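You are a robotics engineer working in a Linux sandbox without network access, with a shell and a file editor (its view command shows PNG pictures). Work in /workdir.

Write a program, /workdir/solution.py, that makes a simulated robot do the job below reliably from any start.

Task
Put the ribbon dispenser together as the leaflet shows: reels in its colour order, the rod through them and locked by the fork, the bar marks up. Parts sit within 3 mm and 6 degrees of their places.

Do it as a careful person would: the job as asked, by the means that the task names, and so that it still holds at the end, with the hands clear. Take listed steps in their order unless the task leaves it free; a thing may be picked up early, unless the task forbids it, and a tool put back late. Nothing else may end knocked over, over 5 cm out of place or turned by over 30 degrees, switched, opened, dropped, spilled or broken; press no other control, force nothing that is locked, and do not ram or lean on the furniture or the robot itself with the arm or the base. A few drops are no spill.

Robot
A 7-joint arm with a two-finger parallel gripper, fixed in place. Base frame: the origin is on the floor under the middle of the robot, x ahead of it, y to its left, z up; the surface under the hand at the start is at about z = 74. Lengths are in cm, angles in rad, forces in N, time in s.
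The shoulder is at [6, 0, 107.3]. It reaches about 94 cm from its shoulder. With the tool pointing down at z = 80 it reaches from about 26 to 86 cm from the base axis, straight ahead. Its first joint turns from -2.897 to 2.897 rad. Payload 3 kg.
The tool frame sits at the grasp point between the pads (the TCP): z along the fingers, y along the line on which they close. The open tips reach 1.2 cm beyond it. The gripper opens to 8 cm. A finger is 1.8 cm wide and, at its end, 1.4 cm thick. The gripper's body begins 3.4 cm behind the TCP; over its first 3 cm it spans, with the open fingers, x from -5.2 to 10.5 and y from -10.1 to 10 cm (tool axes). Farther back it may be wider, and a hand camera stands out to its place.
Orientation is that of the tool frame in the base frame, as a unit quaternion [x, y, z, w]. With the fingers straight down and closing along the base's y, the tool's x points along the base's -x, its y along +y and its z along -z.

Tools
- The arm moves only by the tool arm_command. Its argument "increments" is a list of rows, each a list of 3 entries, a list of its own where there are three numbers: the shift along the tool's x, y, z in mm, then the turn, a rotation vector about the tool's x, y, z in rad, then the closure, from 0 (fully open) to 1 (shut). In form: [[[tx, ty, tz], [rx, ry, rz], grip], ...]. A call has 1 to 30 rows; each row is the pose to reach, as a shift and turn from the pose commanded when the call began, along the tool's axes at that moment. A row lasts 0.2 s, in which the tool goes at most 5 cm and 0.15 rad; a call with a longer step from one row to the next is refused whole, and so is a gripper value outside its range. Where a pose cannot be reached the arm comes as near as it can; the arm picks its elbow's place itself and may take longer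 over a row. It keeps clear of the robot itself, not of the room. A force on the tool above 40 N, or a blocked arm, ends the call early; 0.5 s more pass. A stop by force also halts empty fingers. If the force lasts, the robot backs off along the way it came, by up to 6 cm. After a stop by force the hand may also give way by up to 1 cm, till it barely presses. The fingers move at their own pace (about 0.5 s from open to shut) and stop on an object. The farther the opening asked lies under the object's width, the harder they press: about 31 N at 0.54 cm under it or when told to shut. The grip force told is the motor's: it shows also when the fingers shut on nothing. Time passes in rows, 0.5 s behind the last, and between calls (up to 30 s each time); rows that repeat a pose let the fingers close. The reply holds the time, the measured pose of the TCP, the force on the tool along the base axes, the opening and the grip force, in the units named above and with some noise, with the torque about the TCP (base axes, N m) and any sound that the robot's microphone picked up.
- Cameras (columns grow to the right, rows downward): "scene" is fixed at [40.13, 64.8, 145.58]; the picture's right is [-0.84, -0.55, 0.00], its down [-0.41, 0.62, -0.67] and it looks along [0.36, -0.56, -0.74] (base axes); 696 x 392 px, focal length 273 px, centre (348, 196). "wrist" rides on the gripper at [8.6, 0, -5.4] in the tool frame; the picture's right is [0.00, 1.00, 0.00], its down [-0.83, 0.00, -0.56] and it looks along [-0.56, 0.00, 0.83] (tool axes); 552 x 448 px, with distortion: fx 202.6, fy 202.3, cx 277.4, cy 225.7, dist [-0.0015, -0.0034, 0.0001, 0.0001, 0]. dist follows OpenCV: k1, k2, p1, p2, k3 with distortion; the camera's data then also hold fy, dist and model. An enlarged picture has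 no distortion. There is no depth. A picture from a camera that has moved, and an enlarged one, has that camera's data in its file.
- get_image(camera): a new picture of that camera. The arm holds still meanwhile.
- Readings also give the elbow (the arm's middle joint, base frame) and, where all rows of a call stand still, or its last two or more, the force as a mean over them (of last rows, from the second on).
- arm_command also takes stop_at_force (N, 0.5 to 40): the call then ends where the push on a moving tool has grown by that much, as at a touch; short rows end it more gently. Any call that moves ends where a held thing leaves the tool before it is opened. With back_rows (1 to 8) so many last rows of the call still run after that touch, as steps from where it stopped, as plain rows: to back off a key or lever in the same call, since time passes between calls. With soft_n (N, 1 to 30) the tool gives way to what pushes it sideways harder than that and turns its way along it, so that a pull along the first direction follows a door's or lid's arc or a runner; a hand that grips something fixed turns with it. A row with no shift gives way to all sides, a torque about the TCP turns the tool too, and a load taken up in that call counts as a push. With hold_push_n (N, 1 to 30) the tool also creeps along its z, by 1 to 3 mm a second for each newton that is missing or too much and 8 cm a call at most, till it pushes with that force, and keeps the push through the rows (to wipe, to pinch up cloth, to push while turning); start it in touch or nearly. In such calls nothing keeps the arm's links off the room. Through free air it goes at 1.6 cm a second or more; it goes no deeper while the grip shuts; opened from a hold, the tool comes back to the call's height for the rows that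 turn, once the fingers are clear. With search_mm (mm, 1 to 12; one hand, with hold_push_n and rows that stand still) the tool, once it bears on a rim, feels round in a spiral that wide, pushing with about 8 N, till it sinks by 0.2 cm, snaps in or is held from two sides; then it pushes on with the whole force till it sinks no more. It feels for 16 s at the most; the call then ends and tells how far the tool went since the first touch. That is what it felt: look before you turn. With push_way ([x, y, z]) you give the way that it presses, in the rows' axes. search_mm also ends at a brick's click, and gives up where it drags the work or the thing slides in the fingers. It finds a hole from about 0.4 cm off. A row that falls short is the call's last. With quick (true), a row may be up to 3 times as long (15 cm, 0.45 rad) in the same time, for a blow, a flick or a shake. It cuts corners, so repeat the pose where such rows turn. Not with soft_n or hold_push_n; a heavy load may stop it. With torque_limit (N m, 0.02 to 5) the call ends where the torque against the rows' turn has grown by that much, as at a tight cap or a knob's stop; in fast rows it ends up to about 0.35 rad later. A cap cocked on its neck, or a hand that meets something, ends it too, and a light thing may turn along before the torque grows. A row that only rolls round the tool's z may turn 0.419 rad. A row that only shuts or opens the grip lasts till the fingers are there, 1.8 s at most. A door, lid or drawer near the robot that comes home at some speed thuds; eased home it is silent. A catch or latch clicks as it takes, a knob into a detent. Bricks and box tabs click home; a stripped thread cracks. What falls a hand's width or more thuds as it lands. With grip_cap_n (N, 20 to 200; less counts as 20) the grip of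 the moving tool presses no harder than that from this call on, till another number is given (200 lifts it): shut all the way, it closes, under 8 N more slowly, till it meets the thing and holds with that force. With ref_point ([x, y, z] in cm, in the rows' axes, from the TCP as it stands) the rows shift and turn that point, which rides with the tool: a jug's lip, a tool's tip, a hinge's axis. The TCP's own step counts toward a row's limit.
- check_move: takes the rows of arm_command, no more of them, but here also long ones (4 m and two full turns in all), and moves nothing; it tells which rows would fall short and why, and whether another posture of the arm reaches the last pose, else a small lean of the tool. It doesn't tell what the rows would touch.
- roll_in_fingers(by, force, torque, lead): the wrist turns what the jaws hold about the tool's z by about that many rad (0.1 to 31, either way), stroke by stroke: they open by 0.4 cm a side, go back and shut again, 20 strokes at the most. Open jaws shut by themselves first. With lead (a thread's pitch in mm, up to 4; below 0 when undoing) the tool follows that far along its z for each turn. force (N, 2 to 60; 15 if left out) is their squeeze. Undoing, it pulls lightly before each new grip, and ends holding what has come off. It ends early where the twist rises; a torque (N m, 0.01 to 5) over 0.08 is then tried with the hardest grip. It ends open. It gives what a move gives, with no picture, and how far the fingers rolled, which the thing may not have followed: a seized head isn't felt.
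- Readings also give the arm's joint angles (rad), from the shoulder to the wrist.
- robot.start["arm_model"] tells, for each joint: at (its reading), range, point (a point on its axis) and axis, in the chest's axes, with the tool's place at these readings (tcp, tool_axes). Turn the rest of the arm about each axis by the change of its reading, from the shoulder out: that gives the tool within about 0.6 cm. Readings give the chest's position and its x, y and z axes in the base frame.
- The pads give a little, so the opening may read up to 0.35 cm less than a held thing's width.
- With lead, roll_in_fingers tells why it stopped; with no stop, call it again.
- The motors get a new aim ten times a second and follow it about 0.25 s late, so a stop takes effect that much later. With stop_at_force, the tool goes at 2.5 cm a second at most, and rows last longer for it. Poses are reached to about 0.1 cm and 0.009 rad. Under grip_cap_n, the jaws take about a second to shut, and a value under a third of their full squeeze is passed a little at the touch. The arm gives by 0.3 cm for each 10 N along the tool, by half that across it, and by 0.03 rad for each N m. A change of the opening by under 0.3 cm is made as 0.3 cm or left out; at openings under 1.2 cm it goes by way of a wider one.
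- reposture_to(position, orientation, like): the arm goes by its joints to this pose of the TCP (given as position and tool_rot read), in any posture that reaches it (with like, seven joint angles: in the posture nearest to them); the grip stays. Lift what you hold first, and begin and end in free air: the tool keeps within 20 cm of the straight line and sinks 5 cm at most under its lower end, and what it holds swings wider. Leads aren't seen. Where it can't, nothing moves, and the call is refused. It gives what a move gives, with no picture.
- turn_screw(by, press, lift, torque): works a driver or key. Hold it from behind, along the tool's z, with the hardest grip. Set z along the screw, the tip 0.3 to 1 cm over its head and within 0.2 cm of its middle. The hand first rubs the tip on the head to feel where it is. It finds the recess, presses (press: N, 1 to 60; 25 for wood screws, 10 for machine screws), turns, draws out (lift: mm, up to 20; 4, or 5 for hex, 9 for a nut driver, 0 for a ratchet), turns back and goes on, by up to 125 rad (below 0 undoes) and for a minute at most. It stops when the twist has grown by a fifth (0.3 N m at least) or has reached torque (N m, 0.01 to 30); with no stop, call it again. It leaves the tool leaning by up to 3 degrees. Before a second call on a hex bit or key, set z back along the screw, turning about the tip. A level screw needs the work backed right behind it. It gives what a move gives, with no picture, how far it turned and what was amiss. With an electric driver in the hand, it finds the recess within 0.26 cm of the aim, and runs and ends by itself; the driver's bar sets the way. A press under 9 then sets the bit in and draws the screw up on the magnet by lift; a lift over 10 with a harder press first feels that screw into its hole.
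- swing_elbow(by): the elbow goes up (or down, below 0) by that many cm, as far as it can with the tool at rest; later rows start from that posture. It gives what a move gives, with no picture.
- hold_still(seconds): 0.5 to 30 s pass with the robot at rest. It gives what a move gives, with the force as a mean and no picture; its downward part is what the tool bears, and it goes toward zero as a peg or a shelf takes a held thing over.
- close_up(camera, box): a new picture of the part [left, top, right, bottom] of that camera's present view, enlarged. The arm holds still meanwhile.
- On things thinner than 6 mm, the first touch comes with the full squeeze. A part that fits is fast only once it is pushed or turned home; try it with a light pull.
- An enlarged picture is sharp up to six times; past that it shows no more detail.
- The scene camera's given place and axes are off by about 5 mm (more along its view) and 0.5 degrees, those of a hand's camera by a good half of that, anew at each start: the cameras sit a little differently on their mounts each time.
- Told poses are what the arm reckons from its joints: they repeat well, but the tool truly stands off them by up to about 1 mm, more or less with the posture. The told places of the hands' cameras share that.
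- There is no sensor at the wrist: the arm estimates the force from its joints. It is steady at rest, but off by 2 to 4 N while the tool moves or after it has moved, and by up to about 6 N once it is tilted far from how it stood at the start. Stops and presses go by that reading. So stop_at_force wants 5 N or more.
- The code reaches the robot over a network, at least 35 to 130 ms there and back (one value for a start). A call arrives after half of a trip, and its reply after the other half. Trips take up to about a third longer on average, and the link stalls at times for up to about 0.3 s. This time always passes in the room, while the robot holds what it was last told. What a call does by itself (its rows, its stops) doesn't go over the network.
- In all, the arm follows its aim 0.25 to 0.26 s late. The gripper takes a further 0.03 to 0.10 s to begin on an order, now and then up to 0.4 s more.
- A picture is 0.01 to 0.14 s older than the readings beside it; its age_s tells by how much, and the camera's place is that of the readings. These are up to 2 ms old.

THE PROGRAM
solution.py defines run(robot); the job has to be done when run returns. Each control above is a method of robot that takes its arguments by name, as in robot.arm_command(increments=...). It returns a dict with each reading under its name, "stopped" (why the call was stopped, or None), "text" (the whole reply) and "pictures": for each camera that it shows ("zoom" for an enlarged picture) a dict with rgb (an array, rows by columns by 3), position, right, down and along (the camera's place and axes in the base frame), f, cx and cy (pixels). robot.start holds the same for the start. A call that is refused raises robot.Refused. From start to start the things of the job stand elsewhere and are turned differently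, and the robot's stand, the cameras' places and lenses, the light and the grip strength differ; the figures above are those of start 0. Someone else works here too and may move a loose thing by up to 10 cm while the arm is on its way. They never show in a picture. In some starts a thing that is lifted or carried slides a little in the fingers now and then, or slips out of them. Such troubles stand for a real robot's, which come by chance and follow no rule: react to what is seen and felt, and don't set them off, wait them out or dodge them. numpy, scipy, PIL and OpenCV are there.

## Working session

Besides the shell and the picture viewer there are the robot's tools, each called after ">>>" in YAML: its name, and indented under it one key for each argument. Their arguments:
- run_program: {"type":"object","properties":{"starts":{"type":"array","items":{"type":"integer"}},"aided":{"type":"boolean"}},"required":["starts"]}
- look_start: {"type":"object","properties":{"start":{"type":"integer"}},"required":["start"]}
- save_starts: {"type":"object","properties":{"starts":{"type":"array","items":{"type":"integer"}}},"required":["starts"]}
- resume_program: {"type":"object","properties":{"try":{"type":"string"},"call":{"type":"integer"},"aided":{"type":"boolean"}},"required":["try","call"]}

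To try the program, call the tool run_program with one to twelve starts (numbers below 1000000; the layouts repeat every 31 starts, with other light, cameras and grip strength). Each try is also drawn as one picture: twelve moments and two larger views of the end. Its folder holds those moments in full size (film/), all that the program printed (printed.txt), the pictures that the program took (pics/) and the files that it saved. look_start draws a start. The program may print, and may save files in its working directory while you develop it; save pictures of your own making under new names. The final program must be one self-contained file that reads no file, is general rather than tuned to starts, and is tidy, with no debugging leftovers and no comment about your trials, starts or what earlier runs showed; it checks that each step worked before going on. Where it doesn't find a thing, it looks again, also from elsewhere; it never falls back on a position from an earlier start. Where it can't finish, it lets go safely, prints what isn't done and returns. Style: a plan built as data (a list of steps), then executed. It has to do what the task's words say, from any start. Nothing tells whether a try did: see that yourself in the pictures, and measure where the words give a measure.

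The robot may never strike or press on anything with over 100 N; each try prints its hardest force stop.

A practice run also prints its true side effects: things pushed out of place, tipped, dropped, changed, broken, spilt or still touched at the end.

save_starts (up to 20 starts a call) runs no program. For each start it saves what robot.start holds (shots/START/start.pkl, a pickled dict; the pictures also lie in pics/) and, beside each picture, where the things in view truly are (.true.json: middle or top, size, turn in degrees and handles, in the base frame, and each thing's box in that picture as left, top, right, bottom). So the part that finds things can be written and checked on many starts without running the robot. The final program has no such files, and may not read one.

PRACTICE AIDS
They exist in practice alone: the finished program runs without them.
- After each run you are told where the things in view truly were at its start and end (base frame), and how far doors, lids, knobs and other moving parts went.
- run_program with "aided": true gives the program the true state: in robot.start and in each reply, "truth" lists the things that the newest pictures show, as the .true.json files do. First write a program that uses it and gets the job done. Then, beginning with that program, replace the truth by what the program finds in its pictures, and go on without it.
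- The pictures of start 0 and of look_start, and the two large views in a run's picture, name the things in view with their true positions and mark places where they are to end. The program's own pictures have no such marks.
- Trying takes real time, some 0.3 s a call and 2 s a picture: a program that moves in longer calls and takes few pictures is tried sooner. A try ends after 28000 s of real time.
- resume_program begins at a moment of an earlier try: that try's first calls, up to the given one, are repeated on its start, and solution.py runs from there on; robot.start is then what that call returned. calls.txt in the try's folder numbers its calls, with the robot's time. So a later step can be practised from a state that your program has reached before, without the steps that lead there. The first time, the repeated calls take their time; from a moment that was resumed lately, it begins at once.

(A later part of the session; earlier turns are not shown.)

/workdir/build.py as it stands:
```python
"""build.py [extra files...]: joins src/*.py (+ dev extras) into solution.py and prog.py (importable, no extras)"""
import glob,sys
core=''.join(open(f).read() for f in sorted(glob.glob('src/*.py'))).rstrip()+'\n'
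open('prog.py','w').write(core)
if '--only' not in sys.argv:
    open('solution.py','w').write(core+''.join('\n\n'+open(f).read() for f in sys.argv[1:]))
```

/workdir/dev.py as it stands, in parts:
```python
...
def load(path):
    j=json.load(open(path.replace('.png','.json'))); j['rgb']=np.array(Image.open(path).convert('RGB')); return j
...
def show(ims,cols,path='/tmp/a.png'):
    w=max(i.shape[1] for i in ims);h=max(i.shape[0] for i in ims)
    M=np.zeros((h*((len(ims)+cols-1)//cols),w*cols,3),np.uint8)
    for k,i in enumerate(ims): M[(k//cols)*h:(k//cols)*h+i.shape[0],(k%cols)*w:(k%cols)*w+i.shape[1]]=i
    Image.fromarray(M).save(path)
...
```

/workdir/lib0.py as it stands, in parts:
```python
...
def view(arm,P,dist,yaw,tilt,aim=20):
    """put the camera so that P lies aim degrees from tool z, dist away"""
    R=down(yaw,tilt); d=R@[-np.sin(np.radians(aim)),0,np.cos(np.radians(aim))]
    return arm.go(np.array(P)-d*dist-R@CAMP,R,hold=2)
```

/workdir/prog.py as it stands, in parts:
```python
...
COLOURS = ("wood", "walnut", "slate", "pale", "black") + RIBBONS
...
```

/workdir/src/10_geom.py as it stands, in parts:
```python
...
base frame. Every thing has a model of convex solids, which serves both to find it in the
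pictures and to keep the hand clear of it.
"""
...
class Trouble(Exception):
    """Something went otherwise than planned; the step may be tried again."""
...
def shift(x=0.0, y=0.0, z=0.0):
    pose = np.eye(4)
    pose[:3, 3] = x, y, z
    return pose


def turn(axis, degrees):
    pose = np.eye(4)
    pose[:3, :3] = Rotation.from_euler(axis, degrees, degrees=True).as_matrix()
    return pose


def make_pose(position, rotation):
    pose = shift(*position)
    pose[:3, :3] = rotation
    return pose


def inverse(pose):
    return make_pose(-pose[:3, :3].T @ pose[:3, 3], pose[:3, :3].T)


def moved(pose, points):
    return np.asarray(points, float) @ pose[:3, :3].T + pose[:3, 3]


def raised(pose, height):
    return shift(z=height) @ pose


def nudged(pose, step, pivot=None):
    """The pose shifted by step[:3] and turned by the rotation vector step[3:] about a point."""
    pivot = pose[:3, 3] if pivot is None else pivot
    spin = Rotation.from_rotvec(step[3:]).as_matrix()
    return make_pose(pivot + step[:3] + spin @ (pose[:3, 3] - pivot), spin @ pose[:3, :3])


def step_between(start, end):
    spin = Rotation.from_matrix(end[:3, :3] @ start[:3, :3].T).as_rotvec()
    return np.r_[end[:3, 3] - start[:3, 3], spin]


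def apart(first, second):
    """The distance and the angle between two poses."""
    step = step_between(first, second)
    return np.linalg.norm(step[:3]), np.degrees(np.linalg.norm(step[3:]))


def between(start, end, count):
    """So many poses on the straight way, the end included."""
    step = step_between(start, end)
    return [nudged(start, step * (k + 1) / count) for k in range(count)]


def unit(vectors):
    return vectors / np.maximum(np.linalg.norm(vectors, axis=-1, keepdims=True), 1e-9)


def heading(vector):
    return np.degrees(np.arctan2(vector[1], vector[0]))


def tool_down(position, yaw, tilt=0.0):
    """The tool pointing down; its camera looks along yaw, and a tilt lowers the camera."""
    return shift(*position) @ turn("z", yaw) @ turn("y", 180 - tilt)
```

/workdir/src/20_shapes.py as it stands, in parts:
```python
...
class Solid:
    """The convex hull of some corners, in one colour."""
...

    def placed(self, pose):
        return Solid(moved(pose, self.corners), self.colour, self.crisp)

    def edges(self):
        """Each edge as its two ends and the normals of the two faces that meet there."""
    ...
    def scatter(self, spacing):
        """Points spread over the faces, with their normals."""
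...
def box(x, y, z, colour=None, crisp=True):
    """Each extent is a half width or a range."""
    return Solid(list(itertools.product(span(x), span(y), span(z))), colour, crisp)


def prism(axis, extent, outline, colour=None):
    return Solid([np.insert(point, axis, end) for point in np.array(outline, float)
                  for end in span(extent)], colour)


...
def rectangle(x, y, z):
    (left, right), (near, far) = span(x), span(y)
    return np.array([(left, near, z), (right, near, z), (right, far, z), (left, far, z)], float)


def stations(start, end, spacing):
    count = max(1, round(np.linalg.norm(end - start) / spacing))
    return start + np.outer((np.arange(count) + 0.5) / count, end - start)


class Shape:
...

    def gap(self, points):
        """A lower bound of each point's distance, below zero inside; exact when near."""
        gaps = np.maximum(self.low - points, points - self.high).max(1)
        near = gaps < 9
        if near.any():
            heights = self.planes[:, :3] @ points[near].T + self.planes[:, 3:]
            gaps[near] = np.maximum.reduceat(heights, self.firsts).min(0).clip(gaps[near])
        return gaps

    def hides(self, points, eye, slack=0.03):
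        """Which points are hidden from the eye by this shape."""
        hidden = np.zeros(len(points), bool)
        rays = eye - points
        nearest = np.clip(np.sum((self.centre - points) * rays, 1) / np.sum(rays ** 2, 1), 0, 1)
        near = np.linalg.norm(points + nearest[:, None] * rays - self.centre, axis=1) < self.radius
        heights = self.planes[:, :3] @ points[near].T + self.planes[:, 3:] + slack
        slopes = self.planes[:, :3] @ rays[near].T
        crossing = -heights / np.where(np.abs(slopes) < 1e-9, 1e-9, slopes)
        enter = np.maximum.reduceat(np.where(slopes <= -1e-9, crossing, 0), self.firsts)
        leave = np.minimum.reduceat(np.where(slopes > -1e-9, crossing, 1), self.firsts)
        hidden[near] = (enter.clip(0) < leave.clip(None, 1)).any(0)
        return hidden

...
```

View /tmp/a.png

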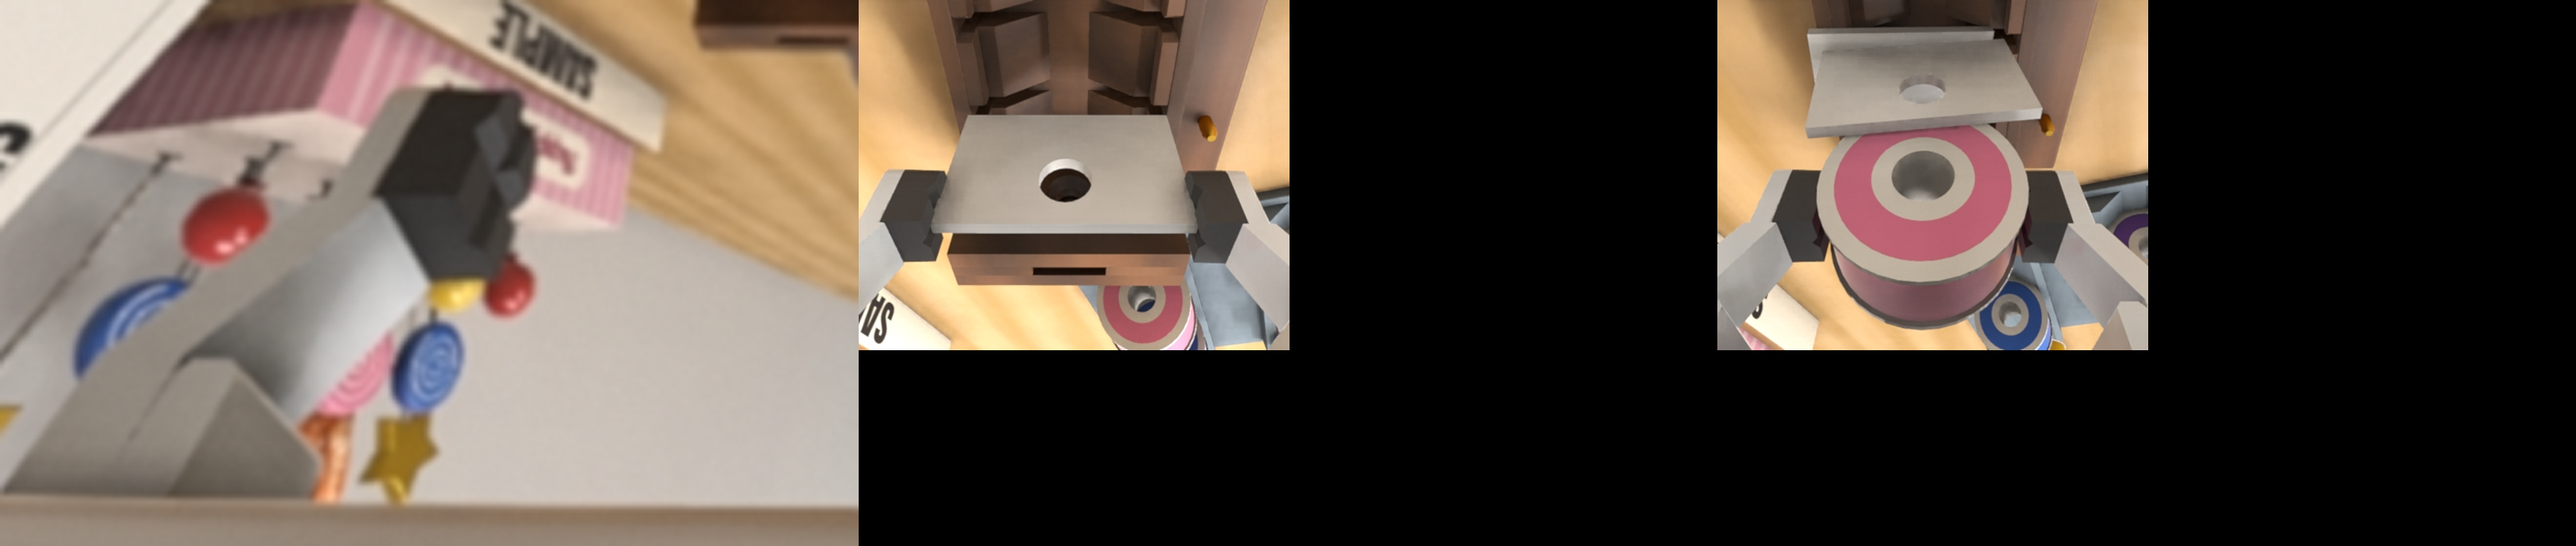

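```bash
cd /workdir && cat runs/004_start0/pics/013_wrist.json runs/004_start0/pics/014_zoom.json runs/004_start0/pics/015_zoom.json | tr -d '\n ' | sed 's/}/}\n/g'; head -c 1500 runs/009_start0/printed.txt; cat shots/3/pics/000_scene.true.json | tr -d '\n ' | head -c 900
```

```text
{"position":[58.65,-1.28,91.37],"right":[-0.9513,0.3083,-0.0034],"down":[0.1776,0.557,0.8113],"along":[0.252,0.7712,-0.5847],"f":202.6,"cx":277.4,"cy":225.7,"fy":202.3,"dist":[-0.0015,-0.0034,0.0001,0.0001,0],"model":"radial","age_s":0.049}
{"position":[58.65,-1.28,91.37],"right":[-0.9512,0.3085,-0.0034],"down":[0.1778,0.5569,0.8113],"along":[0.2521,0.7712,-0.5847],"f":1270.3,"cx":278.5,"cy":112.8,"age_s":0.042}
{"position":[58.65,-1.28,91.37],"right":[-0.9512,0.3086,-0.0034],"down":[0.1778,0.5569,0.8113],"along":[0.2522,0.7711,-0.5847],"f":1006.8,"cx":280.6,"cy":302.8,"age_s":0.025}
rp 1.9 [59.97, -0.02, 91.97] [0.001, 1.0, 0.002, 0.001] F [2.2, -0.5, -0.8] [-0.014, 0.192, 0.012, 2.25, 0.002, 0.698, -0.002] None
time_s: 1.9
position: [59.97, -0.02, 91.97]
tool_rot: [0.001, 1.0, 0.002, 0.001]
ft_force: [2.2, -0.5, -0.8]
ft_torque: [-0.04, 0.22, -0.06]
grip_width: 8.0
grip_force: 0.1
joint angles: [-0.014, 0.192, 0.012, 2.25, 0.002, 0.698, -0.002]
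elbow: [20.09, -0.09, 136.7]
chest position: [-0.01, 0.01, 107.3]
chest axes: [[1.0, 0.0001, 0.0], [-0.0001, 1.0, 0.0], [0.0, 0.0, 1.0]]
rp 6.6 [59.98, 0.01, 91.97] [0.996, -0.088, 0.0, -0.001] F [1.8, -0.5, -2.9] [-0.171, 0.195, 0.171, 2.25, -0.051, 0.7, -2.93] None
rp 13.6 [59.98, -0.03, 92.01] [0.765, 0.644, -0.002, 0.0] F [0.6, -1.1, -1.7] [0.281, 0.201, -0.281, 2.246, 0.082, 0.705, 1.686] None
rp 16.7 [60.06, 0.01, 92.0] [-0.002, 1.0, 0.001, 0.0] F [0.1, -1.1, -2.0] [0.257, 0.201, -0.257, 2.246, 0.08, 0.702, -0.059] None
rp 18.6 [39.97, 40.05, 87.95] [-0.002, 1.0, -0.003, 0.001] F [0.0, 0.8, -1.4] [0.799, 0.243, 0.068, 2.311, -0.038, 0.593, 0.894] None
still 19.8 [39.95, 40.01, 87.97] [-0.001, 1.0, -0.001, 0.0] F [0.59, 0.32, -1.76] [0.796, 0.241, 0.07, 2.313, -0.031, 0.59, 0.888] None
would fall short: row 2 (row 2: the arm is stretched; short by 24.0 cm and 0.803 rad; no clear posture reaches the last pose from here)
rp 22.6 [55.0, -15.05, 90.04] [-0.001, 1.0, -0.001, 0.0] F [0.4, -0.7, -2.1] [-0.265, 0.166, -0.031, 2.353, 0.007, 0.621, -0.305] None
stopped stopped in row 20: the force on the tool changed {"time_s":0.0,"things":[{"name":"ribbondispenser","centre":[62.3,14.5,77.2],"size":[20.4,11.4,6.4],"yaw":50.0,"tilt":0,"foot_top_z":[74.0,80.4],"box":[194,182,264,252]},{"name":"ribbonreel","centre":[57.2,39.5,77.2],"size":[2.2,5.2,5.2],"yaw":-90.0,"tilt":0,"foot_top_z":[74.6,79.8],"box":[243,278,265,294]},{"name":"ribbonreel","centre":[66.8,33.7,77.2],"size":[2.2,5.2,5.2],"yaw":-90.0,"tilt":0,"foot_top_z":[74.6,79.8],"box":[204,269,226,285]},{"name":"ribbonreel","centre":[66.8,45.3,77.2],"size":[2.2,5.2,5.2],"yaw":-90.0,"tilt":0,"foot_top_z":[74.6,79.8],"box":[204,313,229,331]},{"name":"ribbonreel","centre":[68.7,54.5,75.1],"size":[2.2,5.2,5.2],"yaw":96.0,"tilt":90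,"foot_top_z":[74.0,76.2],"box":[199,355,227,382]},{"name":"ribbonreel","centre":[66.8,39.5,77.2],"size":[2.2,5.2,5.2],"yaw":-90.0,"tilt":0,"foot_top_z":[74.6,79.8],"box":[204,290,227,307]},{"name":"reeldivider","centre":[76.8
```

```bash
cd /workdir && grep -A0 -E "^table|^stopped|^wall" runs/009_start0/printed.txt | cut -c1-260; tail -30 runs/009_start0/calls.txt | cut -c1-150 | head -12
```

```text
stopped stopped in row 20: the force on the tool changed by as much as was asked; the commanded pose now lies on the row's line, as far along as the tool got
wall 27.1 [55.05, -22.27, 90.04] [-0.001, 1.0, -0.003, 0.001] F [-0.5, 3.2, -1.8] [-0.346, 0.227, -0.08, 2.264, 0.023, 0.649, -0.442] stopped in row 20: the force on the tool changed by as much as was asked; the commanded pose now lies on the row's line, as fa
--
stopped stopped in row 25: the force on the tool changed by as much as was asked; the commanded pose now lies on the row's line, as far along as the tool got
table 30 38.3 [38.04, 21.99, 75.54] [-0.682, 0.684, 0.182, 0.183] F [-0.2, -2.1, 6.4] [0.372, 0.38, 0.197, 2.576, 1.812, 0.379, -2.798] stopped in row 25: the force on the tool changed by as much as was asked; the commanded pose now lies on the row's line, as 
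--
stopped stopped in row 16: the force on the tool changed by as much as was asked; the commanded pose now lies on the row's line, as far along as the tool got
table 45 45.8 [38.0, 21.93, 77.24] [-0.653, 0.654, 0.269, 0.27] F [-0.9, 2.8, -1.5] [0.284, 0.339, 0.133, 2.634, 1.81, 0.686, -2.918] stopped in row 16: the force on the tool changed by as much as was asked; the commanded pose now lies on the row's line, as fa
--
stopped stopped in row 24: the force on the tool changed by as much as was asked; the commanded pose now lies on the row's line, as far along as the tool got
table -55 57.1 [37.97, 22.02, 75.67] [-0.626, 0.629, -0.326, -0.327] F [0.6, -0.9, -1.4] [1.482, 0.74, -0.59, 2.222, -0.204, 1.072, -0.534] stopped in row 24: the force on the tool changed by as much as was asked; the commanded pose now lies on the row's line,
--
stopped stopped in row 19: the force on the tool changed by as much as was asked; the commanded pose now lies on the row's line, as far along as the tool got
table -65 64.8 [38.01, 21.99, 76.77] [-0.597, 0.599, -0.377, -0.379] F [1.2, -0.6, 1.3] [1.459, 0.796, -0.548, 2.122, -0.265, 1.265, -0.499] stopped in row 19: the force on the tool changed by as much as was asked; the commanded pose now lies on the row's line
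--
stopped stopped in row 16: the force on the tool changed by as much as was asked; the commanded pose now lies on the row's line, as far along as the tool got
table 0 73.3 [38.02, 22.0, 75.25] [-0.707, 0.707, 0.0, -0.001] F [-0.9, -1.5, 0.2] [0.592, 0.374, 0.005, 2.698, -0.028, 0.072, -0.948] stopped in row 16: the force on the tool changed by as much as was asked; the commanded pose now lies on the row's line, as f
1 1.9 s reposture_to
2 6.6 s reposture_to
3 13.6 s reposture_to
4 16.7 s reposture_to
5 18.6 s reposture_to
6 19.8 s arm_command
7 19.9 s check_move
8 22.6 s reposture_to
9 27.1 s arm_command
10 28.3 s arm_command
11 31.7 s reposture_to
12 32.8 s arm_command
```

```bash
cd /workdir && python3 - <<'E'
s=open('src/20_shapes.py').read()
old=s[s.index("    def gap(self, points):"):s.index("    def hides(self")]
new='''    def gap(self, points, radii=0.0):
        """A lower bound of the distance to each point or ball, below zero inside."""
        gaps = np.maximum(self.low - points, points - self.high).max(1)
        near = gaps - radii < 1.5
        if near.any():
            heights = self.planes[:, :3] @ points[near].T + self.planes[:, 3:]
            gaps[near] = np.maximum.reduceat(heights, self.firsts).min(0).clip(gaps[near])
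        return gaps - radii

'''
s=s.replace(old,new)
s=s.replace('''    def placed(self, pose):
        return Solid(moved(pose, self.corners), self.colour, self.crisp)

''','')
s+='''def finger_solids(opening):
    pad, shank = rectangle(0.9, (0, 1.5), 1.2), rectangle(1.05, (0, 2.65), -3.4)
    parts = [np.vstack([pad, rectangle(0.9, (0, 1.65), -0.6)]),
             np.vstack([rectangle(0.9, (0.6, 1.65), -0.6), shank])]
    return [Solid((part + Y * opening / 2) * (1, side, 1)) for part in parts for side in (-1, 1)]


def palm_solids():
    """The gripper's body, the box on one side of it, and the camera on its stalk."""
    body = np.vstack([rectangle(1.3, 10.1, -3.4), rectangle(2, 10.1, -4.2), rectangle(3, 10.1, -15)])
    return [Solid(body), box((-5.2, -2), 1.65, (-8.1, -4.5)),
            prism(1, 1.4, [(9.5, -4.9), (11, -7), (9, -8.3), (7.4, -6.2)]),
            prism(1, 0.6, [(2, -9), (2, -10.3), (8.5, -7.9), (8, -6.8)])]


def surface_points(solids, spacing):
    points = [solid.corners for solid in solids] + [solid.scatter(spacing)[0] for solid in solids]
    points += [stations(*edge[:2], spacing) for solid in solids for edge in solid.edges()]
    return np.vstack(points)


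FINGER_POINTS = surface_points(finger_solids(0.0)[1::2], 0.55)
PALM_POINTS = np.vstack([surface_points(palm_solids()[:1], 1.8),
                         surface_points(palm_solids()[1:], 1.0)])


def hand_probes(opening):
    """Small balls that cover the hand, in the tool frame: their centres and radii."""
    finger = FINGER_POINTS + Y * opening / 2
    radii = np.r_[np.zeros(2 * len(finger)), np.full(len(PALM_POINTS), 0.2)]
    return np.vstack([finger, finger * (1, -1, 1), PALM_POINTS]), radii


'''
open('src/20_shapes.py','w').write(s)
E
cat > src/30_world.py <<'E'
# ------------------------------------------------------------------------------------ world

@dataclass(eq=False)
class Thing:
    name: str
    shape: Shape
    pose: np.ndarray = None      # None while it is not known
    berth: float = 0.0           # the room it is given beyond its shape
    kind: "Kind" = None
    seated: np.ndarray = None    # its pose in the dispenser's frame, once it is put there

    @property
    def centre(self):
        return moved(self.pose, self.shape.centre)

    def gap(self, points, radii=0.0):
        return self.shape.gap(moved(inverse(self.pose), points), radii + self.berth)


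class World:
    """What is known of the table and the things on it."""

    def __init__(self):
        self.things = {}
        self.table_top = 74.0
        self.hub = None      # a place over the table with room on all sides
        self.held = None
        self.grip = None     # the held thing's pose in the tool frame

    def __getitem__(self, name):
        return self.things[name]

    def add(self, thing):
        self.things[thing.name] = thing
        return thing

    def placed(self, skip=()):
        return [thing for thing in self.things.values()
                if thing.pose is not None and thing is not self.held and thing not in skip]

    def gap(self, points, radii=0.0, skip=()):
        """The least room that these points or balls have, up to 3 cm."""
        low, high = points.min(0), points.max(0)
        room = 3.0
        for thing in self.placed(skip):
            distance = np.linalg.norm(thing.centre - thing.centre.clip(low, high))
            if distance - thing.shape.radius - thing.berth - np.max(radii) < room:
                room = min(room, thing.gap(points, radii).min())
        return room

    def hand_gap(self, tool, opening, skip=()):
        points, radii = hand_probes(opening)
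        return self.gap(moved(tool, points), radii, skip)

    def thing_gap(self, thing, pose, skip=()):
        return self.gap(moved(pose, thing.shape.probes), skip=(thing, *skip))


E
cat > src/40_arm.py <<'E'
# -------------------------------------------------------------------------------------- arm

class Chain:
    """The arm's kinematics, from the model that the robot tells."""

    def __init__(self, start):
        model = start["arm_model"]
        chest = make_pose(start["chest position"], np.array(start["chest axes"]).T)
        self.told = np.array(model["at"])
        self.low, self.high = np.array(model["range"]).T + [[0.06], [-0.06]]
        self.low[3] = max(self.low[3], 0.6)
        self.points = moved(chest, model["point"])
        self.axes = unit(np.array(model["axis"]) @ chest[:3, :3].T)
        self.crosses = np.array([np.cross(np.eye(3), axis) for axis in self.axes])
        rotation = Rotation.from_matrix(chest[:3, :3] @ np.array(model["tool_axes"]).T)
        self.tool = make_pose(moved(chest, model["tcp"]), rotation.as_matrix())

    def links(self, joints):
        """The points and axes of the joints, and the tool's pose."""
        angles = (joints - self.told)[:, None, None]
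        spins = (np.eye(3) + np.sin(angles) * self.crosses
                 + (1 - np.cos(angles)) * (self.crosses @ self.crosses))
        rotation, offset, points, axes = np.eye(3), np.zeros(3), [], []
        for point, axis, spin in zip(self.points, self.axes, spins):
            points.append(rotation @ point + offset)
            axes.append(rotation @ axis)
            rotation = rotation @ spin
            offset = points[-1] - rotation @ point
        return np.array(points), np.array(axes), make_pose(offset, rotation) @ self.tool

    def solve(self, target, joints, free=np.ones(7)):
        """The joint angles near the given ones that reach a pose, or None."""
        for _ in range(40):
            points, axes, tool = self.links(joints)
            error = step_between(tool, target) * (1, 1, 1, 30, 30, 30)
            if np.abs(error).max() < 0.02:
                return joints
            slopes = np.c_[np.cross(axes, tool[:3, 3] - points), 30 * axes].T * free
            step = slopes.T @ np.linalg.solve(slopes @ slopes.T + np.eye(6), error)
            joints = np.clip(joints + step * min(1, 0.4 / np.abs(step).max()), self.low, self.high)
        return None

    def postures(self, target):
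        """Postures that reach a pose, the plainest first."""
        way = target[:3, 3] - 20 * target[:3, 2] - self.points[0]
        bearing = np.radians(heading(way))
        roll = bearing - np.radians(heading(np.cross(target[:3, 1], Z)))
        middle = (self.low[6] + self.high[6]) / 2
        roll = (roll - middle + np.pi) % (2 * np.pi) - np.pi + middle
        for swivel, twist in itertools.product((0.0, -0.5, 0.5), (0.0, -1.2, 1.2)):
            seed = np.array([bearing - swivel, 0.4, swivel, 1.9, twist, 0.8, roll + 0.8 * twist])
            joints = self.solve(target, seed.clip(self.low, self.high), np.arange(7) != 2)
            if joints is not None and self.strain(joints) < 3:
                yield joints

    def strain(self, joints):
        """How awkward a posture is: near the joints' limits, or with the wrist twisted."""
        slack = np.minimum(joints - self.low, self.high - joints)
        return 12 * np.sum((0.25 - slack).clip(0)) + 0.5 * abs(joints[4]) + abs(joints[2])

    def probes(self, joints):
        """Balls that cover the arm from the elbow to the gripper: their centres and radii."""
        points, axes, tool = self.links(joints)
        elbow, wrist, side, down = points[3], points[5], axes[5], tool[:3, 2]
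        top = tool[:3, 3] - 20.7 * down
        bulge = wrist + 0.45 * (elbow - wrist) + 4 * side
        limbs = [(elbow - 5 * axes[3], elbow + 5 * axes[3], 7.0), (elbow, wrist, 6.2),
                 (bulge, wrist + 8 * side, 5.5), (wrist, top, 5.5),
                 (top + 6 * down, top - 4 * down, 4.8)]
        centres = [np.linspace(start, end, 7) for start, end, _ in limbs]
        return np.vstack(centres), np.repeat([radius for *_, radius in limbs], 7)


class Arm:
    """Moves the tool, and keeps track of its commanded pose."""

    def __init__(self, robot, world):
        self.robot, self.world, self.chain = robot, world, Chain(robot.start)
        self.closure = float(np.clip(1 - robot.start["grip_width"] / 8, 0, 1))
        self._note(robot.start)

    def _note(self, reply, aim=None):
        self.reply, self.opening = reply, reply["grip_width"]
        self.joints = np.array(reply["joint angles"])
        rotation = Rotation.from_quat(reply["tool_rot"]).as_matrix()
        self.measured = make_pose(reply["position"], rotation)
        arrived = aim is not None and not reply["stopped"]
        self.pose = aim if arrived else self.measured
        return arrived

    def line(self, *poses, speed=20.0, **options):
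        """Goes straight from pose to pose, easing in and out; False if it is stopped."""
        way, last = [], self.pose
        for pose in poses:
            distance, angle = apart(last, pose)
            count = int(1.57 * max(distance / (0.2 * speed), angle / 7.5)) + 1
            step = step_between(last, pose)
            way += [nudged(last, step * np.sin(np.pi / 2 * (k + 1) / count) ** 2)
                    for k in range(count)]
            last = pose
        return self.follow(way + [last], **options)

    def follow(self, way, **options):
        for first in range(0, len(way), 30):
            part, rows = way[first:first + 30], []
            for pose in part:
                step = step_between(np.eye(4), inverse(self.pose) @ pose)
                rows.append([(10 * step[:3]).tolist(), step[3:].tolist(), self.closure])
            if not self._note(self.robot.arm_command(increments=rows, **options), part[-1]):
                return False
        return True

    def feel(self, goal, force=7.0, speed=1.5):
        """Goes slowly to a pose; False if it meets something on the way."""
        distance, angle = apart(self.pose, goal)
        count = int(max(distance / (0.2 * speed), angle / 4)) + 1
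        return self.follow(between(self.pose, goal, count), stop_at_force=force)

    def open(self, width):
        """Sets the fingers' opening; 0 shuts them with their full squeeze."""
        self.closure = float(np.clip(1 - width / 8, 0, 1))
        self.follow([self.pose] * 3)

    def room(self, tool, joints):
        """The least room that the arm, the hand and its load have in this posture."""
        world = self.world
        rooms = [world.hand_gap(tool, self.opening), self.arm_room(joints)]
        if world.held:
            rooms.append(world.thing_gap(world.held, tool @ world.grip))
        return min(rooms)

    def arm_room(self, joints, skip=()):
        return self.world.gap(*self.chain.probes(joints), (self.world["column"], *skip))

    def posture(self, *poses, skip=()):
        """A posture at the first pose from which the arm can go on to the others, or None."""
        for joints in self.chain.postures(poses[0]):
            way = self._track(joints, poses[0], poses[1:], 6.0)
            if way is not None and all(self.arm_room(angles, skip) > 0.3
                                       for _, angles in [(poses[0], joints)] + way):
                return joints
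        return None

    def _track(self, joints, start, poses, spacing=2.0):
        """The poses and postures along straight lines, or None where the arm can't follow."""
        way = []
        for end in poses:
            distance, angle = apart(start, end)
            for pose in between(start, end, int(np.ceil((distance + angle / 4) / spacing - 0.01))):
                joints = self.chain.solve(pose, joints)
                if joints is None:
                    return None
                way.append((pose, joints))
            start = end
        return way

    def travel(self, goal, joints=None):
        """Takes the tool through free air to a pose, by a way that keeps clear of everything."""
        joints = self.posture(goal) if joints is None else joints
        if joints is None:
            raise Trouble("a pose is out of reach")
        need = min(1.5, self.room(self.pose, self.joints), self.room(goal, joints)) - 0.2
        distance, angle = apart(self.pose, goal)
        way = self._track(self.joints, self.pose, [goal]) if distance < 25 and angle < 30 else None
        if way is not None and np.abs((way or [(goal, joints)])[-1][1] - joints).max() < 0.35 \
                and all(self.room(*point) > need for point in way):
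            arrived = self.line(goal)
        else:
            arrived = self._swing(goal, joints, need)
        if not arrived:
            raise Trouble(f"the arm was stopped on its way: {self.reply['stopped']}")

    def _swing(self, goal, joints, need):
        """Rises and draws back as far as needed, swings by the joints, and comes down."""
        def detour(pose, lift, pull):
            inward = unit((self.world.hub - pose[:3, 3]) * (1, 1, 0))
            poses = [raised(pose, lift), shift(*(pull * inward)) @ raised(pose, lift)]
            return [each for each, length in zip(poses, (lift, pull)) if length > 0.1]

        top = max(self.pose[2, 3], goal[2, 3])
        choices = itertools.product((0, 3, 7, 12, 20), (0, 8, 18), (0, 8, 18))
        for lift, pull, push in sorted(choices, key=lambda c: 3 * c[0] + c[1] + c[2]):
            leaving = detour(self.pose, max(lift, min(top - self.pose[2, 3], 2 * lift)), pull)
            coming = detour(goal, max(lift, min(top - goal[2, 3], 2 * lift)), push)
            out = self._track(self.joints, self.pose, leaving)
            back = self._track(joints, goal, coming)
            if out is None or back is None:
                continue
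            start, end = (out or [(self.pose, self.joints)])[-1], (back or [(goal, joints)])[-1]
            count = int(np.abs((end[1] - start[1]) * (4, 4, 2, 4, 2, 2, 1)).max() / 0.15) + 2
            arc = [(self.chain.links(angles)[2], angles)
                   for angles in np.linspace(start[1], end[1], count)]
            way = arc[count // 2::-3] + arc[count // 2::3] + arc + out + back
            if all(self.room(*point) > need for point in way):
                return ((not leaving or self.line(*leaving)) and self._reposture(*end)
                        and (not coming or self.line(*coming[-2::-1], goal)))
        raise Trouble("there is no clear way to a pose")

    def _reposture(self, goal, joints):
        count = int(np.abs(joints - self.joints)[:6].max() / 1.0) + 1
        for angles in np.linspace(self.joints, joints, count + 1)[1:]:
            pose = goal if np.allclose(angles, joints) else self.chain.links(angles)[2]
            try:
                reply = self.robot.reposture_to(
                    position=pose[:3, 3].tolist(), like=angles.tolist(),
                    orientation=Rotation.from_matrix(pose[:3, :3]).as_quat().tolist())
            except self.robot.Refused as refusal:
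                raise Trouble(f"a move was refused: {refusal}") from refusal
            if not self._note(reply, pose):
                return False
        return True


E
python3 build.py --only && cat > /tmp/q.py <<'E'
import sys,pickle,time; sys.path.insert(0,'/workdir')
import numpy as np, prog as P
np.set_printoptions(precision=3,suppress=True,linewidth=200)
st=pickle.load(open('shots/0/start.pkl','rb')); c=P.Chain(st)
print(len(P.FINGER_POINTS),len(P.PALM_POINTS))
print(c.links(np.array([0.372, 0.38, 0.197, 2.576, 1.812, 0.379, -2.798]))[2][:3,3],'38.04, 21.99, 75.54')
print(c.links(np.array([1.482, 0.74, -0.59, 2.222, -0.204, 1.072, -0.534]))[2][:3,3],'37.97, 22.02, 75.67')
for r in (35,45,60,75,85):
  for tilt in (0,-60,45):
    o=[];t=time.time()
    for yaw in range(0,360,30):
        q=next(c.postures(P.tool_down((r,0,77),yaw,tilt)),None)
        o.append('  - ' if q is None else '%.2f'%c.strain(q))
    print(r,tilt,*o,'%.2fs'%(time.time()-t))
E
python3 /tmp/q.py
```

```text
256 627
[38.013 22.019 75.545] 38.04, 21.99, 75.54
[37.965 21.999 75.677] 37.97, 22.02, 75.67
35 0 2.69 2.69 2.69 2.69 2.69 2.69 2.69 2.69 2.69 2.69 2.69 2.69 0.11s
35 -60 0.00 0.15 0.33 0.55 1.89   -    -    -  1.88 0.55 0.33 0.15 0.13s
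35 45   -    -  2.45 0.84 0.35 0.16 0.00 0.16 0.35   -    -    -  0.26s
45 0 0.00 0.00 0.00 0.00 0.00 0.00 0.00 0.94 0.94 0.00 0.00 0.00 0.06s
45 -60 0.00 0.16 0.33 0.56 0.85 1.41   -  1.41 0.84 0.56 0.33 0.16 0.07s
45 45   -  1.21 0.86 0.56 0.33 0.15 0.00 0.15   -    -    -    -  0.30s
60 0 0.00 0.00 0.00 0.00 0.00 0.00 0.00 0.83 0.83 0.00 0.00 0.00 0.07s
60 -60 0.00 0.17 0.34 0.55 0.83 1.18   -    -  0.83 0.55 0.34 0.17 0.12s
60 45   -  1.13 0.78 0.51 0.31 0.15 0.00 1.03   -    -    -    -  0.29s
75 0 0.00 0.00 0.00 0.00 0.00 0.00 0.00 0.86 0.86 0.00 0.00 0.00 0.06s
75 -60   -    -    -  0.52 0.77 1.12   -    -  0.77 0.52   -    -  0.39s
75 45 1.76 0.95 0.66 0.44 0.52   -    -    -    -    -    -    -  0.40s
85 0 0.42 0.42 0.42 0.42 0.42 0.41 0.41   -    -  0.41 0.42 0.42 0.09s
85 -60   -    -    -    -  0.70 1.01   -    -  0.70   -    -    -  0.52s
85 45 0.00 0.74 0.55   -    -    -    -    -    -    -  2.61 1.86 0.38s
```

```bash
cd /workdir && python3 - <<'E'
s=open('src/40_arm.py').read()
old=s[s.index("    def postures(self, target):"):s.index("    def probes(self, joints):")]
new='''    def postures(self, target):
        """Postures that reach a pose, the plainest first."""
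        way = target[:3, 3] - 20 * target[:3, 2] - self.points[0]
        fold = 2 * np.arccos(np.clip((np.linalg.norm(way) - 7) / 76, 0.3, 0.9))
        lean = np.arccos(unit(way)[2]) - 0.55 * fold
        for flip, swivel in itertools.product((1, -1), (0.0, -0.5, 0.5)):
            seed = np.array([np.radians(heading(way)) - swivel, lean, swivel, fold + 0.3, 0, 0, 0])
            seed = self._aim_wrist(seed, target, flip).clip(self.low, self.high)
            joints = self.solve(target, seed, np.arange(7) != 2)
            if joints is not None and self.strain(joints) < 2.5:
                yield joints

    def _aim_wrist(self, joints, target, flip):
        def angle(start, end, axis):
            return np.arctan2(np.cross(start, end) @ axis, start @ end)

        axes, down = self.links(joints)[1], target[:3, 2]
        hinge = flip * unit(np.cross(axes[4], down))
        joints[4:6] = angle(axes[5], hinge, axes[4]), angle(axes[4], down, hinge)
        roll = angle(self.links(joints)[2][:3, 0], target[:3, 0], down)
        middle = (self.low[6] + self.high[6]) / 2
        joints[6] = (roll - middle + np.pi) % (2 * np.pi) - np.pi + middle
        return joints

    def strain(self, joints):
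        """How awkward a posture is: near the joints' limits, or with the wrist twisted."""
        slack = np.minimum(joints - self.low, self.high - joints)
        return 10 * np.sum((0.2 - slack).clip(0)) + 0.5 * abs(joints[4]) + abs(joints[2])

'''
s=s.replace(old,new)
s=s.replace('''        for _ in range(40):
            points, axes, tool''','''        for _ in range(25):
            points, axes, tool''')
open('src/40_arm.py','w').write(s)
E
python3 build.py --only; python3 /tmp/q.py
```

```text
256 627
[38.013 22.019 75.545] 38.04, 21.99, 75.54
[37.965 21.999 75.677] 37.97, 22.02, 75.67
35 0 1.81 1.81 1.95 1.95 1.95 1.95 1.95 1.81 1.81 1.81 1.81 1.81 0.05s
35 -60 0.00 0.15 0.33 0.55 1.21   -    -    -  1.21 0.55 0.33 0.15 0.07s
35 45   -    -  1.69 0.59 0.35 0.16 0.00 0.16 0.35 0.59 1.70   -  0.07s
45 0 0.00 0.00 0.00 0.00 0.00 0.00 0.00 2.44 0.94 0.00 0.00 0.00 0.02s
45 -60 0.00 0.16 0.33 0.56 0.85 1.19   -  1.19 0.84 0.56 0.33 0.16 0.04s
45 45   -  1.21 0.86 0.56 0.33 0.15 0.00 0.15 0.69 1.18 0.86 1.21 0.04s
60 0 0.00 0.00 0.00 0.00 0.00 0.00 0.00 0.83 0.83 0.00 0.00 0.00 0.02s
60 -60 0.00 0.17 0.34 0.55 0.83 1.18   -  1.18 0.83 0.55 0.34 0.17 0.04s
60 45   -  1.13 0.78 0.51 0.31 0.15 0.00 0.38 1.50   -    -  1.67 0.09s
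75 0 0.00 0.00 0.00 0.00 0.00 0.00 0.00 0.79 0.79 0.00 0.00 0.00 0.02s
75 -60   -    -    -  0.52 0.77 1.12   -  1.11 0.77 0.52   -    -  0.16s
75 45 1.76 0.95 0.66 0.44 0.29   -    -    -    -    -    -  1.04 0.18s
85 0 0.00 0.00 0.00 0.00 0.00 0.00 0.00 1.97 1.97 0.00 0.00 0.00 0.02s
85 -60   -    -    -    -  0.70 1.01   -  1.01 0.70   -    -    -  0.21s
85 45 1.46 0.74 0.55   -    -    -    -    -    -    -  1.77 0.95 0.19s
```

```bash
cd /workdir && python3 - <<'E'
s=open('src/40_arm.py').read()
s=s.replace('''        lean = np.arccos(unit(way)[2]) - 0.55 * fold
        for flip, swivel in itertools.product((1, -1), (0.0, -0.5, 0.5)):''','''        lean = np.arccos(unit(way)[2]) - 0.55 * fold
        awkward = []
        for swivel, flip in itertools.product((0.0, -0.5, 0.5), (1, -1)):''')
s=s.replace('''            if joints is not None and self.strain(joints) < 2.5:
                yield joints
''','''            if joints is not None and self.strain(joints) < 0.8:
                yield joints
            elif joints is not None and self.strain(joints) < 2.2:
                awkward.append(joints)
        yield from sorted(awkward, key=self.strain)
''')
open('src/40_arm.py','w').write(s)
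E
cat > src/50_view.py <<'E'
# --------------------------------------------------------------------------------- pictures

MOUNT = shift(8.6, 0, -5.4) @ turn("y", -34.22) @ turn("z", 90)   # the camera in the tool frame
WOOD_RGB = np.array([200.0, 158.0, 102.0])   # pictures are balanced so that the table looks so
UNKNOWN, UNSEEN = len(COLOURS), len(COLOURS) + 1

# colour: ranges of hue, saturation and value in a balanced picture
COLOUR_RULES = (
    ("pale", (0, 360), (0, 0.2), (105, 999)),
    ("slate", (175, 240), (0.1, 0.45), (45, 190)),
    ("black", (0, 360), (0, 0.3), (0, 72)),
    ("wood", (24, 44), (0.3, 0.64), (125, 999)),
    ("walnut", (0, 30), (0.25, 0.75), (25, 140)),
    ("yellow", (36, 64), (0.66, 1), (90, 999)),
    ("green", (80, 165), (0.3, 1), (45, 999)),
    ("blue", (200, 240), (0.5, 1), (60, 999)),
    ("purple", (250, 305), (0.3, 1), (45, 999)),
    ("pink", (315, 355), (0.24, 0.64), (110, 999)),
    ("red", (345, 372), (0.64, 1), (80, 999)),
)


def hue_saturation_value(rgb):
    return np.moveaxis(cv2.cvtColor(np.float32(rgb), cv2.COLOR_RGB2HSV), -1, 0)


def name_colours(rgb):
    """The index in COLOURS of each pixel of a balanced picture."""
    hue, saturation, value = hue_saturation_value(rgb)
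    labels = np.full(hue.shape, UNKNOWN, np.uint8)
    for name, (first, last), (dull, vivid), (dark, bright) in COLOUR_RULES:
        labels[((hue - first) % 360 <= last - first) & (saturation >= dull) & (saturation <= vivid)
               & (value >= dark) & (value <= bright)] = COLOURS.index(name)
    return labels


def table_colour(rgb):
    """The colour of the wooden table top in a picture, or None if too little of it shows."""
    pixels = cv2.blur(rgb, (3, 3))[::3, ::3]
    hue, saturation, value = hue_saturation_value(pixels)
    wood = (hue > 21) & (hue < 48) & (saturation > 0.38) & (saturation < 0.7) & (value > 70)
    if wood.mean() < 0.03:
        return None
    return np.median(pixels[wood & (value > 0.75 * np.percentile(value[wood], 85))], axis=0)


class View:
    """A picture from the wrist camera, free of distortion, and where it was taken from."""

    def __init__(self, picture, camera, opening):
        self.camera, self.opening = camera, opening
        self.f, self.middle = picture["f"], np.array([picture["cx"], picture["cy"]]) - 0.5
        axes = np.c_[picture["right"], picture["down"], picture["along"]]
        self.told = make_pose(picture["position"], Rotation.from_matrix(axes).as_matrix())
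        self.rgb = np.ascontiguousarray(picture["rgb"])
        if "dist" in picture:
            lens, ideal = (np.c_[np.diag([self.f, fy, 1])[:, :2], np.r_[self.middle, 1]]
                           for fy in (picture["fy"], self.f))
            maps = cv2.initUndistortRectifyMap(lens, np.array(picture["dist"], float), None, ideal,
                                               self.rgb.shape[1::-1], cv2.CV_32F)
            self.rgb = cv2.remap(self.rgb, *maps, cv2.INTER_CUBIC, borderMode=cv2.BORDER_REPLICATE)
        self.size = np.array(self.rgb.shape[1::-1])

    @property
    def eye(self):
        return shift(*-self.camera.offset) @ self.told @ self.camera.error

    @property
    def tool(self):
        return shift(*-self.camera.offset) @ self.told @ inverse(MOUNT)

    def project(self, points):
        """The pixels of some points, and their depths."""
        local = moved(inverse(self.eye), points)
        depth = np.maximum(local[..., 2], 0.5)
        return self.middle + self.f * local[..., :2] / depth[..., None], depth

    def at(self, image, pixels, outside):
        column, row = np.moveaxis(np.round(pixels).astype(int), -1, 0)
        inside = (column >= 0) & (row >= 0) & (column < self.size[0]) & (row < self.size[1])
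        return np.where(inside, image[row * inside, column * inside], outside)

    @cached_property
    def open_pixels(self):
        """Where the hand itself is not in the picture."""
        mask = np.ones(self.rgb.shape[:2], np.uint8)
        for solid in finger_solids(self.opening):
            corners = self.project(moved(self.tool, solid.corners))[0]
            cv2.fillConvexPoly(mask, cv2.convexHull(np.int32(np.round(corners))), 0)
        mask[max(0, int(self.middle[1] + 0.765 * self.f)):] = 0
        reach = 2 * int(self.f * self.camera.doubt / 9) + 1
        return cv2.erode(mask, np.ones((reach, reach), np.uint8)) > 0

    @cached_property
    def labels(self):
        wood = table_colour(self.rgb)
        cast = self.camera.wood
        brightness = 1.0 if wood is None else wood[:2].sum() / cast[:2].sum()
        balanced = cv2.GaussianBlur(np.float32(self.rgb), (0, 0), 0.6) * WOOD_RGB / cast / brightness
        return np.where(self.open_pixels, name_colours(balanced), UNSEEN).astype(np.uint8)

    def colours_at(self, points):
        return self.at(self.labels, self.project(points)[0], UNSEEN)


class Camera:
    """The wrist camera, and what has been learnt of its mount and its colours."""

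    def __init__(self, robot, arm):
        self.robot, self.arm = robot, arm
        self.error = np.eye(4)       # its true pose in its told one
        self.offset = np.zeros(3)    # how far its told place is from the one the tool's gives
        self.doubt = 0.5
        picture = robot.start["pictures"]["wrist"]
        wood = table_colour(picture["rgb"])
        self.wood = WOOD_RGB if wood is None else wood
        self.first = View(picture, self, arm.opening)

    def take(self):
        picture = self.robot.get_image(camera="wrist")["pictures"]["wrist"]
        return View(picture, self, self.arm.opening)

    def enlarge(self, points):
        """An enlarged picture of the part of the view that holds these points."""
        lens, eye = self.first, self.arm.pose @ MOUNT @ self.error
        local = moved(inverse(eye), points)
        pixels = lens.middle + lens.f * local[:, :2] / np.maximum(local[:, 2:], 0.5)
        low, high = (corner.clip(0, lens.size) for corner in (pixels.min(0), pixels.max(0)))
        size = lens.size * np.clip(np.max((high - low + 14) / lens.size), 1 / 6, 0.9)
        corner = ((low + high - size) / 2).clip(0, lens.size - size)
        frame = [int(value) for value in (*corner, *(corner + size))]
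        picture = self.robot.close_up(camera="wrist", box=frame)["pictures"]["zoom"]
        return View(picture, self, self.arm.opening)


class TableMap:
    """The table's plane seen from above: where wood shows in some picture, and where not."""
    CELL = 0.5

    def __init__(self, views, height):
        axis = np.arange(-110, 130, self.CELL)
        self.points = np.dstack([*np.meshgrid(axis, axis), np.full((len(axis),) * 2, height)])
        self.colours = np.array([view.colours_at(self.points) for view in views])
        self.seen = (self.colours != UNSEEN).any(0)
        wood = ndimage.binary_opening(self.shows("wood"), iterations=2)
        patches, count = ndimage.label(wood)
        if count == 0:
            raise Trouble("the table is not to be seen")
        self.wood = patches == 1 + np.argmax(np.bincount(patches.ravel())[1:])
        hull = cv2.convexHull(np.int32(np.argwhere(self.wood)[:, ::-1]))
        self.top = cv2.fillConvexPoly(np.zeros(wood.shape, np.uint8), hull, 1) > 0

    def shows(self, colour):
        return (self.colours == COLOURS.index(colour)).any(0)

    def rectangle(self):
        """The table's frame (x away from the robot) and the top's two corners in it."""
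        beyond = ndimage.binary_dilation(self.seen & ~self.top, iterations=2)
        rim = self.points[self.wood & beyond & ndimage.binary_dilation(self.seen & ~self.wood)]

        def straightness(yaw):
            along = moved(turn("z", -yaw), rim)[:, :2].T
            counts = [np.histogram(side, np.arange(-200, 200, 0.25))[0] for side in along]
            return sum(ndimage.gaussian_filter1d(1.0 * count, 1.5).max() for count in counts)

        yaw = max(np.arange(0, 90, 0.2), key=straightness)
        frames = [turn("z", yaw + quarter) for quarter in (0, 90, 180, 270)]
        cells = self.points[self.wood]
        frame = max(frames, key=lambda each: moved(inverse(each), cells)[:, 0].min())
        return (frame, *np.percentile(moved(inverse(frame), cells)[:, :2], (0.1, 99.9), axis=0))


E
python3 build.py --only; cat > /tmp/q.py <<'E'
import sys,pickle,time; sys.path.insert(0,'/workdir')
import numpy as np, prog as P, cv2
from dev import show
np.set_printoptions(precision=2,suppress=True,linewidth=200)
PAL=np.array([(200,158,102),(90,40,20),(90,120,140),(255,255,255),(0,0,0),(255,0,0),(255,130,190),(255,255,0),(0,200,0),(0,60,255),(150,0,220),(128,128,128),(0,90,90)],np.uint8)
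class R: pass
ims=[]
print(P.MOUNT)
for s in range(20):
    r=R(); r.start=pickle.load(open(f'shots/{s}/start.pkl','rb')); w=P.World(); a=P.Arm(r,w); c=P.Camera(r,a); t=time.time()
    m=P.TableMap([c.first],74.); F,lo,hi=m.rectangle()
    print(s,c.wood,'yaw %.1f'%P.heading(F[:3,0]),lo,hi,'slate',m.points[m.shows('slate')&m.top].mean(0)[:2],'%.2f'%(time.time()-t))
    if s in(0,4,7,10,12,17): ims+=[PAL[c.first.labels]]
show(ims,3)
E
python3 /tmp/q.py
```

```text
[[ 0.   -0.83 -0.56  8.6 ]
 [ 1.    0.    0.    0.  ]
 [ 0.   -0.56  0.83 -5.4 ]
 [ 0.    0.    0.    1.  ]]
0 [192. 153. 104.] yaw 0.0 [ 24.  -31.5] [82. 42.] slate [ 73. -21.] 0.14
1 [185. 136.  80.] yaw 0.0 [ 28.5 -31.5] [107.5 128. ] slate [70.42 32.95] 0.14
2 [173. 134.  84.] yaw 44.6 [ 28.71 -51.76] [107.98  36.88] slate [55.65 46.21] 0.12
3 [163. 128.  82.] yaw 0.0 [ 28.5 -31.5] [103.5  85. ] slate [70.41 29.11] 0.11
4 [173. 115.  66.] yaw 45.4 [ 28.06 -42.35] [89.57 27.7 ] slate [57.88 42.12] 0.11
5 [179. 142.  90.] yaw 45.0 [ 28.64 -41.37] [89.08  9.9 ] slate [67.87 37.85] 0.11
6 [166. 123.  73.] yaw 0.0 [ 24. -41.] [84. 43.] slate [ 68.47 -10.85] 0.11
7 [165. 124.  84.] yaw 0.2 [ 24.87 -52.19] [103.72  82.15] slate [64.61 16.89] 0.12
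8 [170. 132.  87.] yaw 0.2 [ 33.03 -41.67] [103.73  70.64] slate [68.16 19.24] 0.11
9 [176. 135.  84.] yaw 45.0 [ 28.64 -45.25] [106.07  47.38] slate [38.12 59.23] 0.11
10 [149. 113.  66.] yaw 45.0 [ 28.28 -41.72] [95.39 20.51] slate [67.11 36.17] 0.11
11 [161. 120.  71.] yaw 44.8 [ 29.3  -40.53] [107.37  45.8 ] slate [37.24 60.78] 0.12
12 [139. 106.  67.] yaw 0.0 [ 36.5 -40. ] [102.   86.5] slate [65.81  1.75] 0.11
13 [166. 121.  72.] yaw 0.0 [ 36.5 -47. ] [103.5  81.5] slate [64.18 -1.38] 0.10
14 [168. 123.  74.] yaw 45.0 [ 28.99 -41.72] [96.01 21.41] slate [65.67 38.43] 0.11
15 [183. 141.  93.] yaw 0.0 [ 34.5 -31. ] [103.  84.] slate [68.94 30.83] 0.11
16 [152. 118.  75.] yaw 0.0 [ 23.5 -36.5] [85.5  37.82] slate [ 73.09 -17.69] 0.11
17 [186. 151. 101.] yaw 45.0 [ 28.28 -41.72] [89.8   7.07] slate [68.67 38.31] 0.11
18 [180. 133.  81.] yaw 45.0 [ 28.28 -51.62] [107.83  63.29] slate [41.09 55.78] 0.11
19 [172. 134.  87.] yaw -0.2 [ 22.95 -36.39] [102.29  80.35] slate [67.25 17.45] 0.11
```

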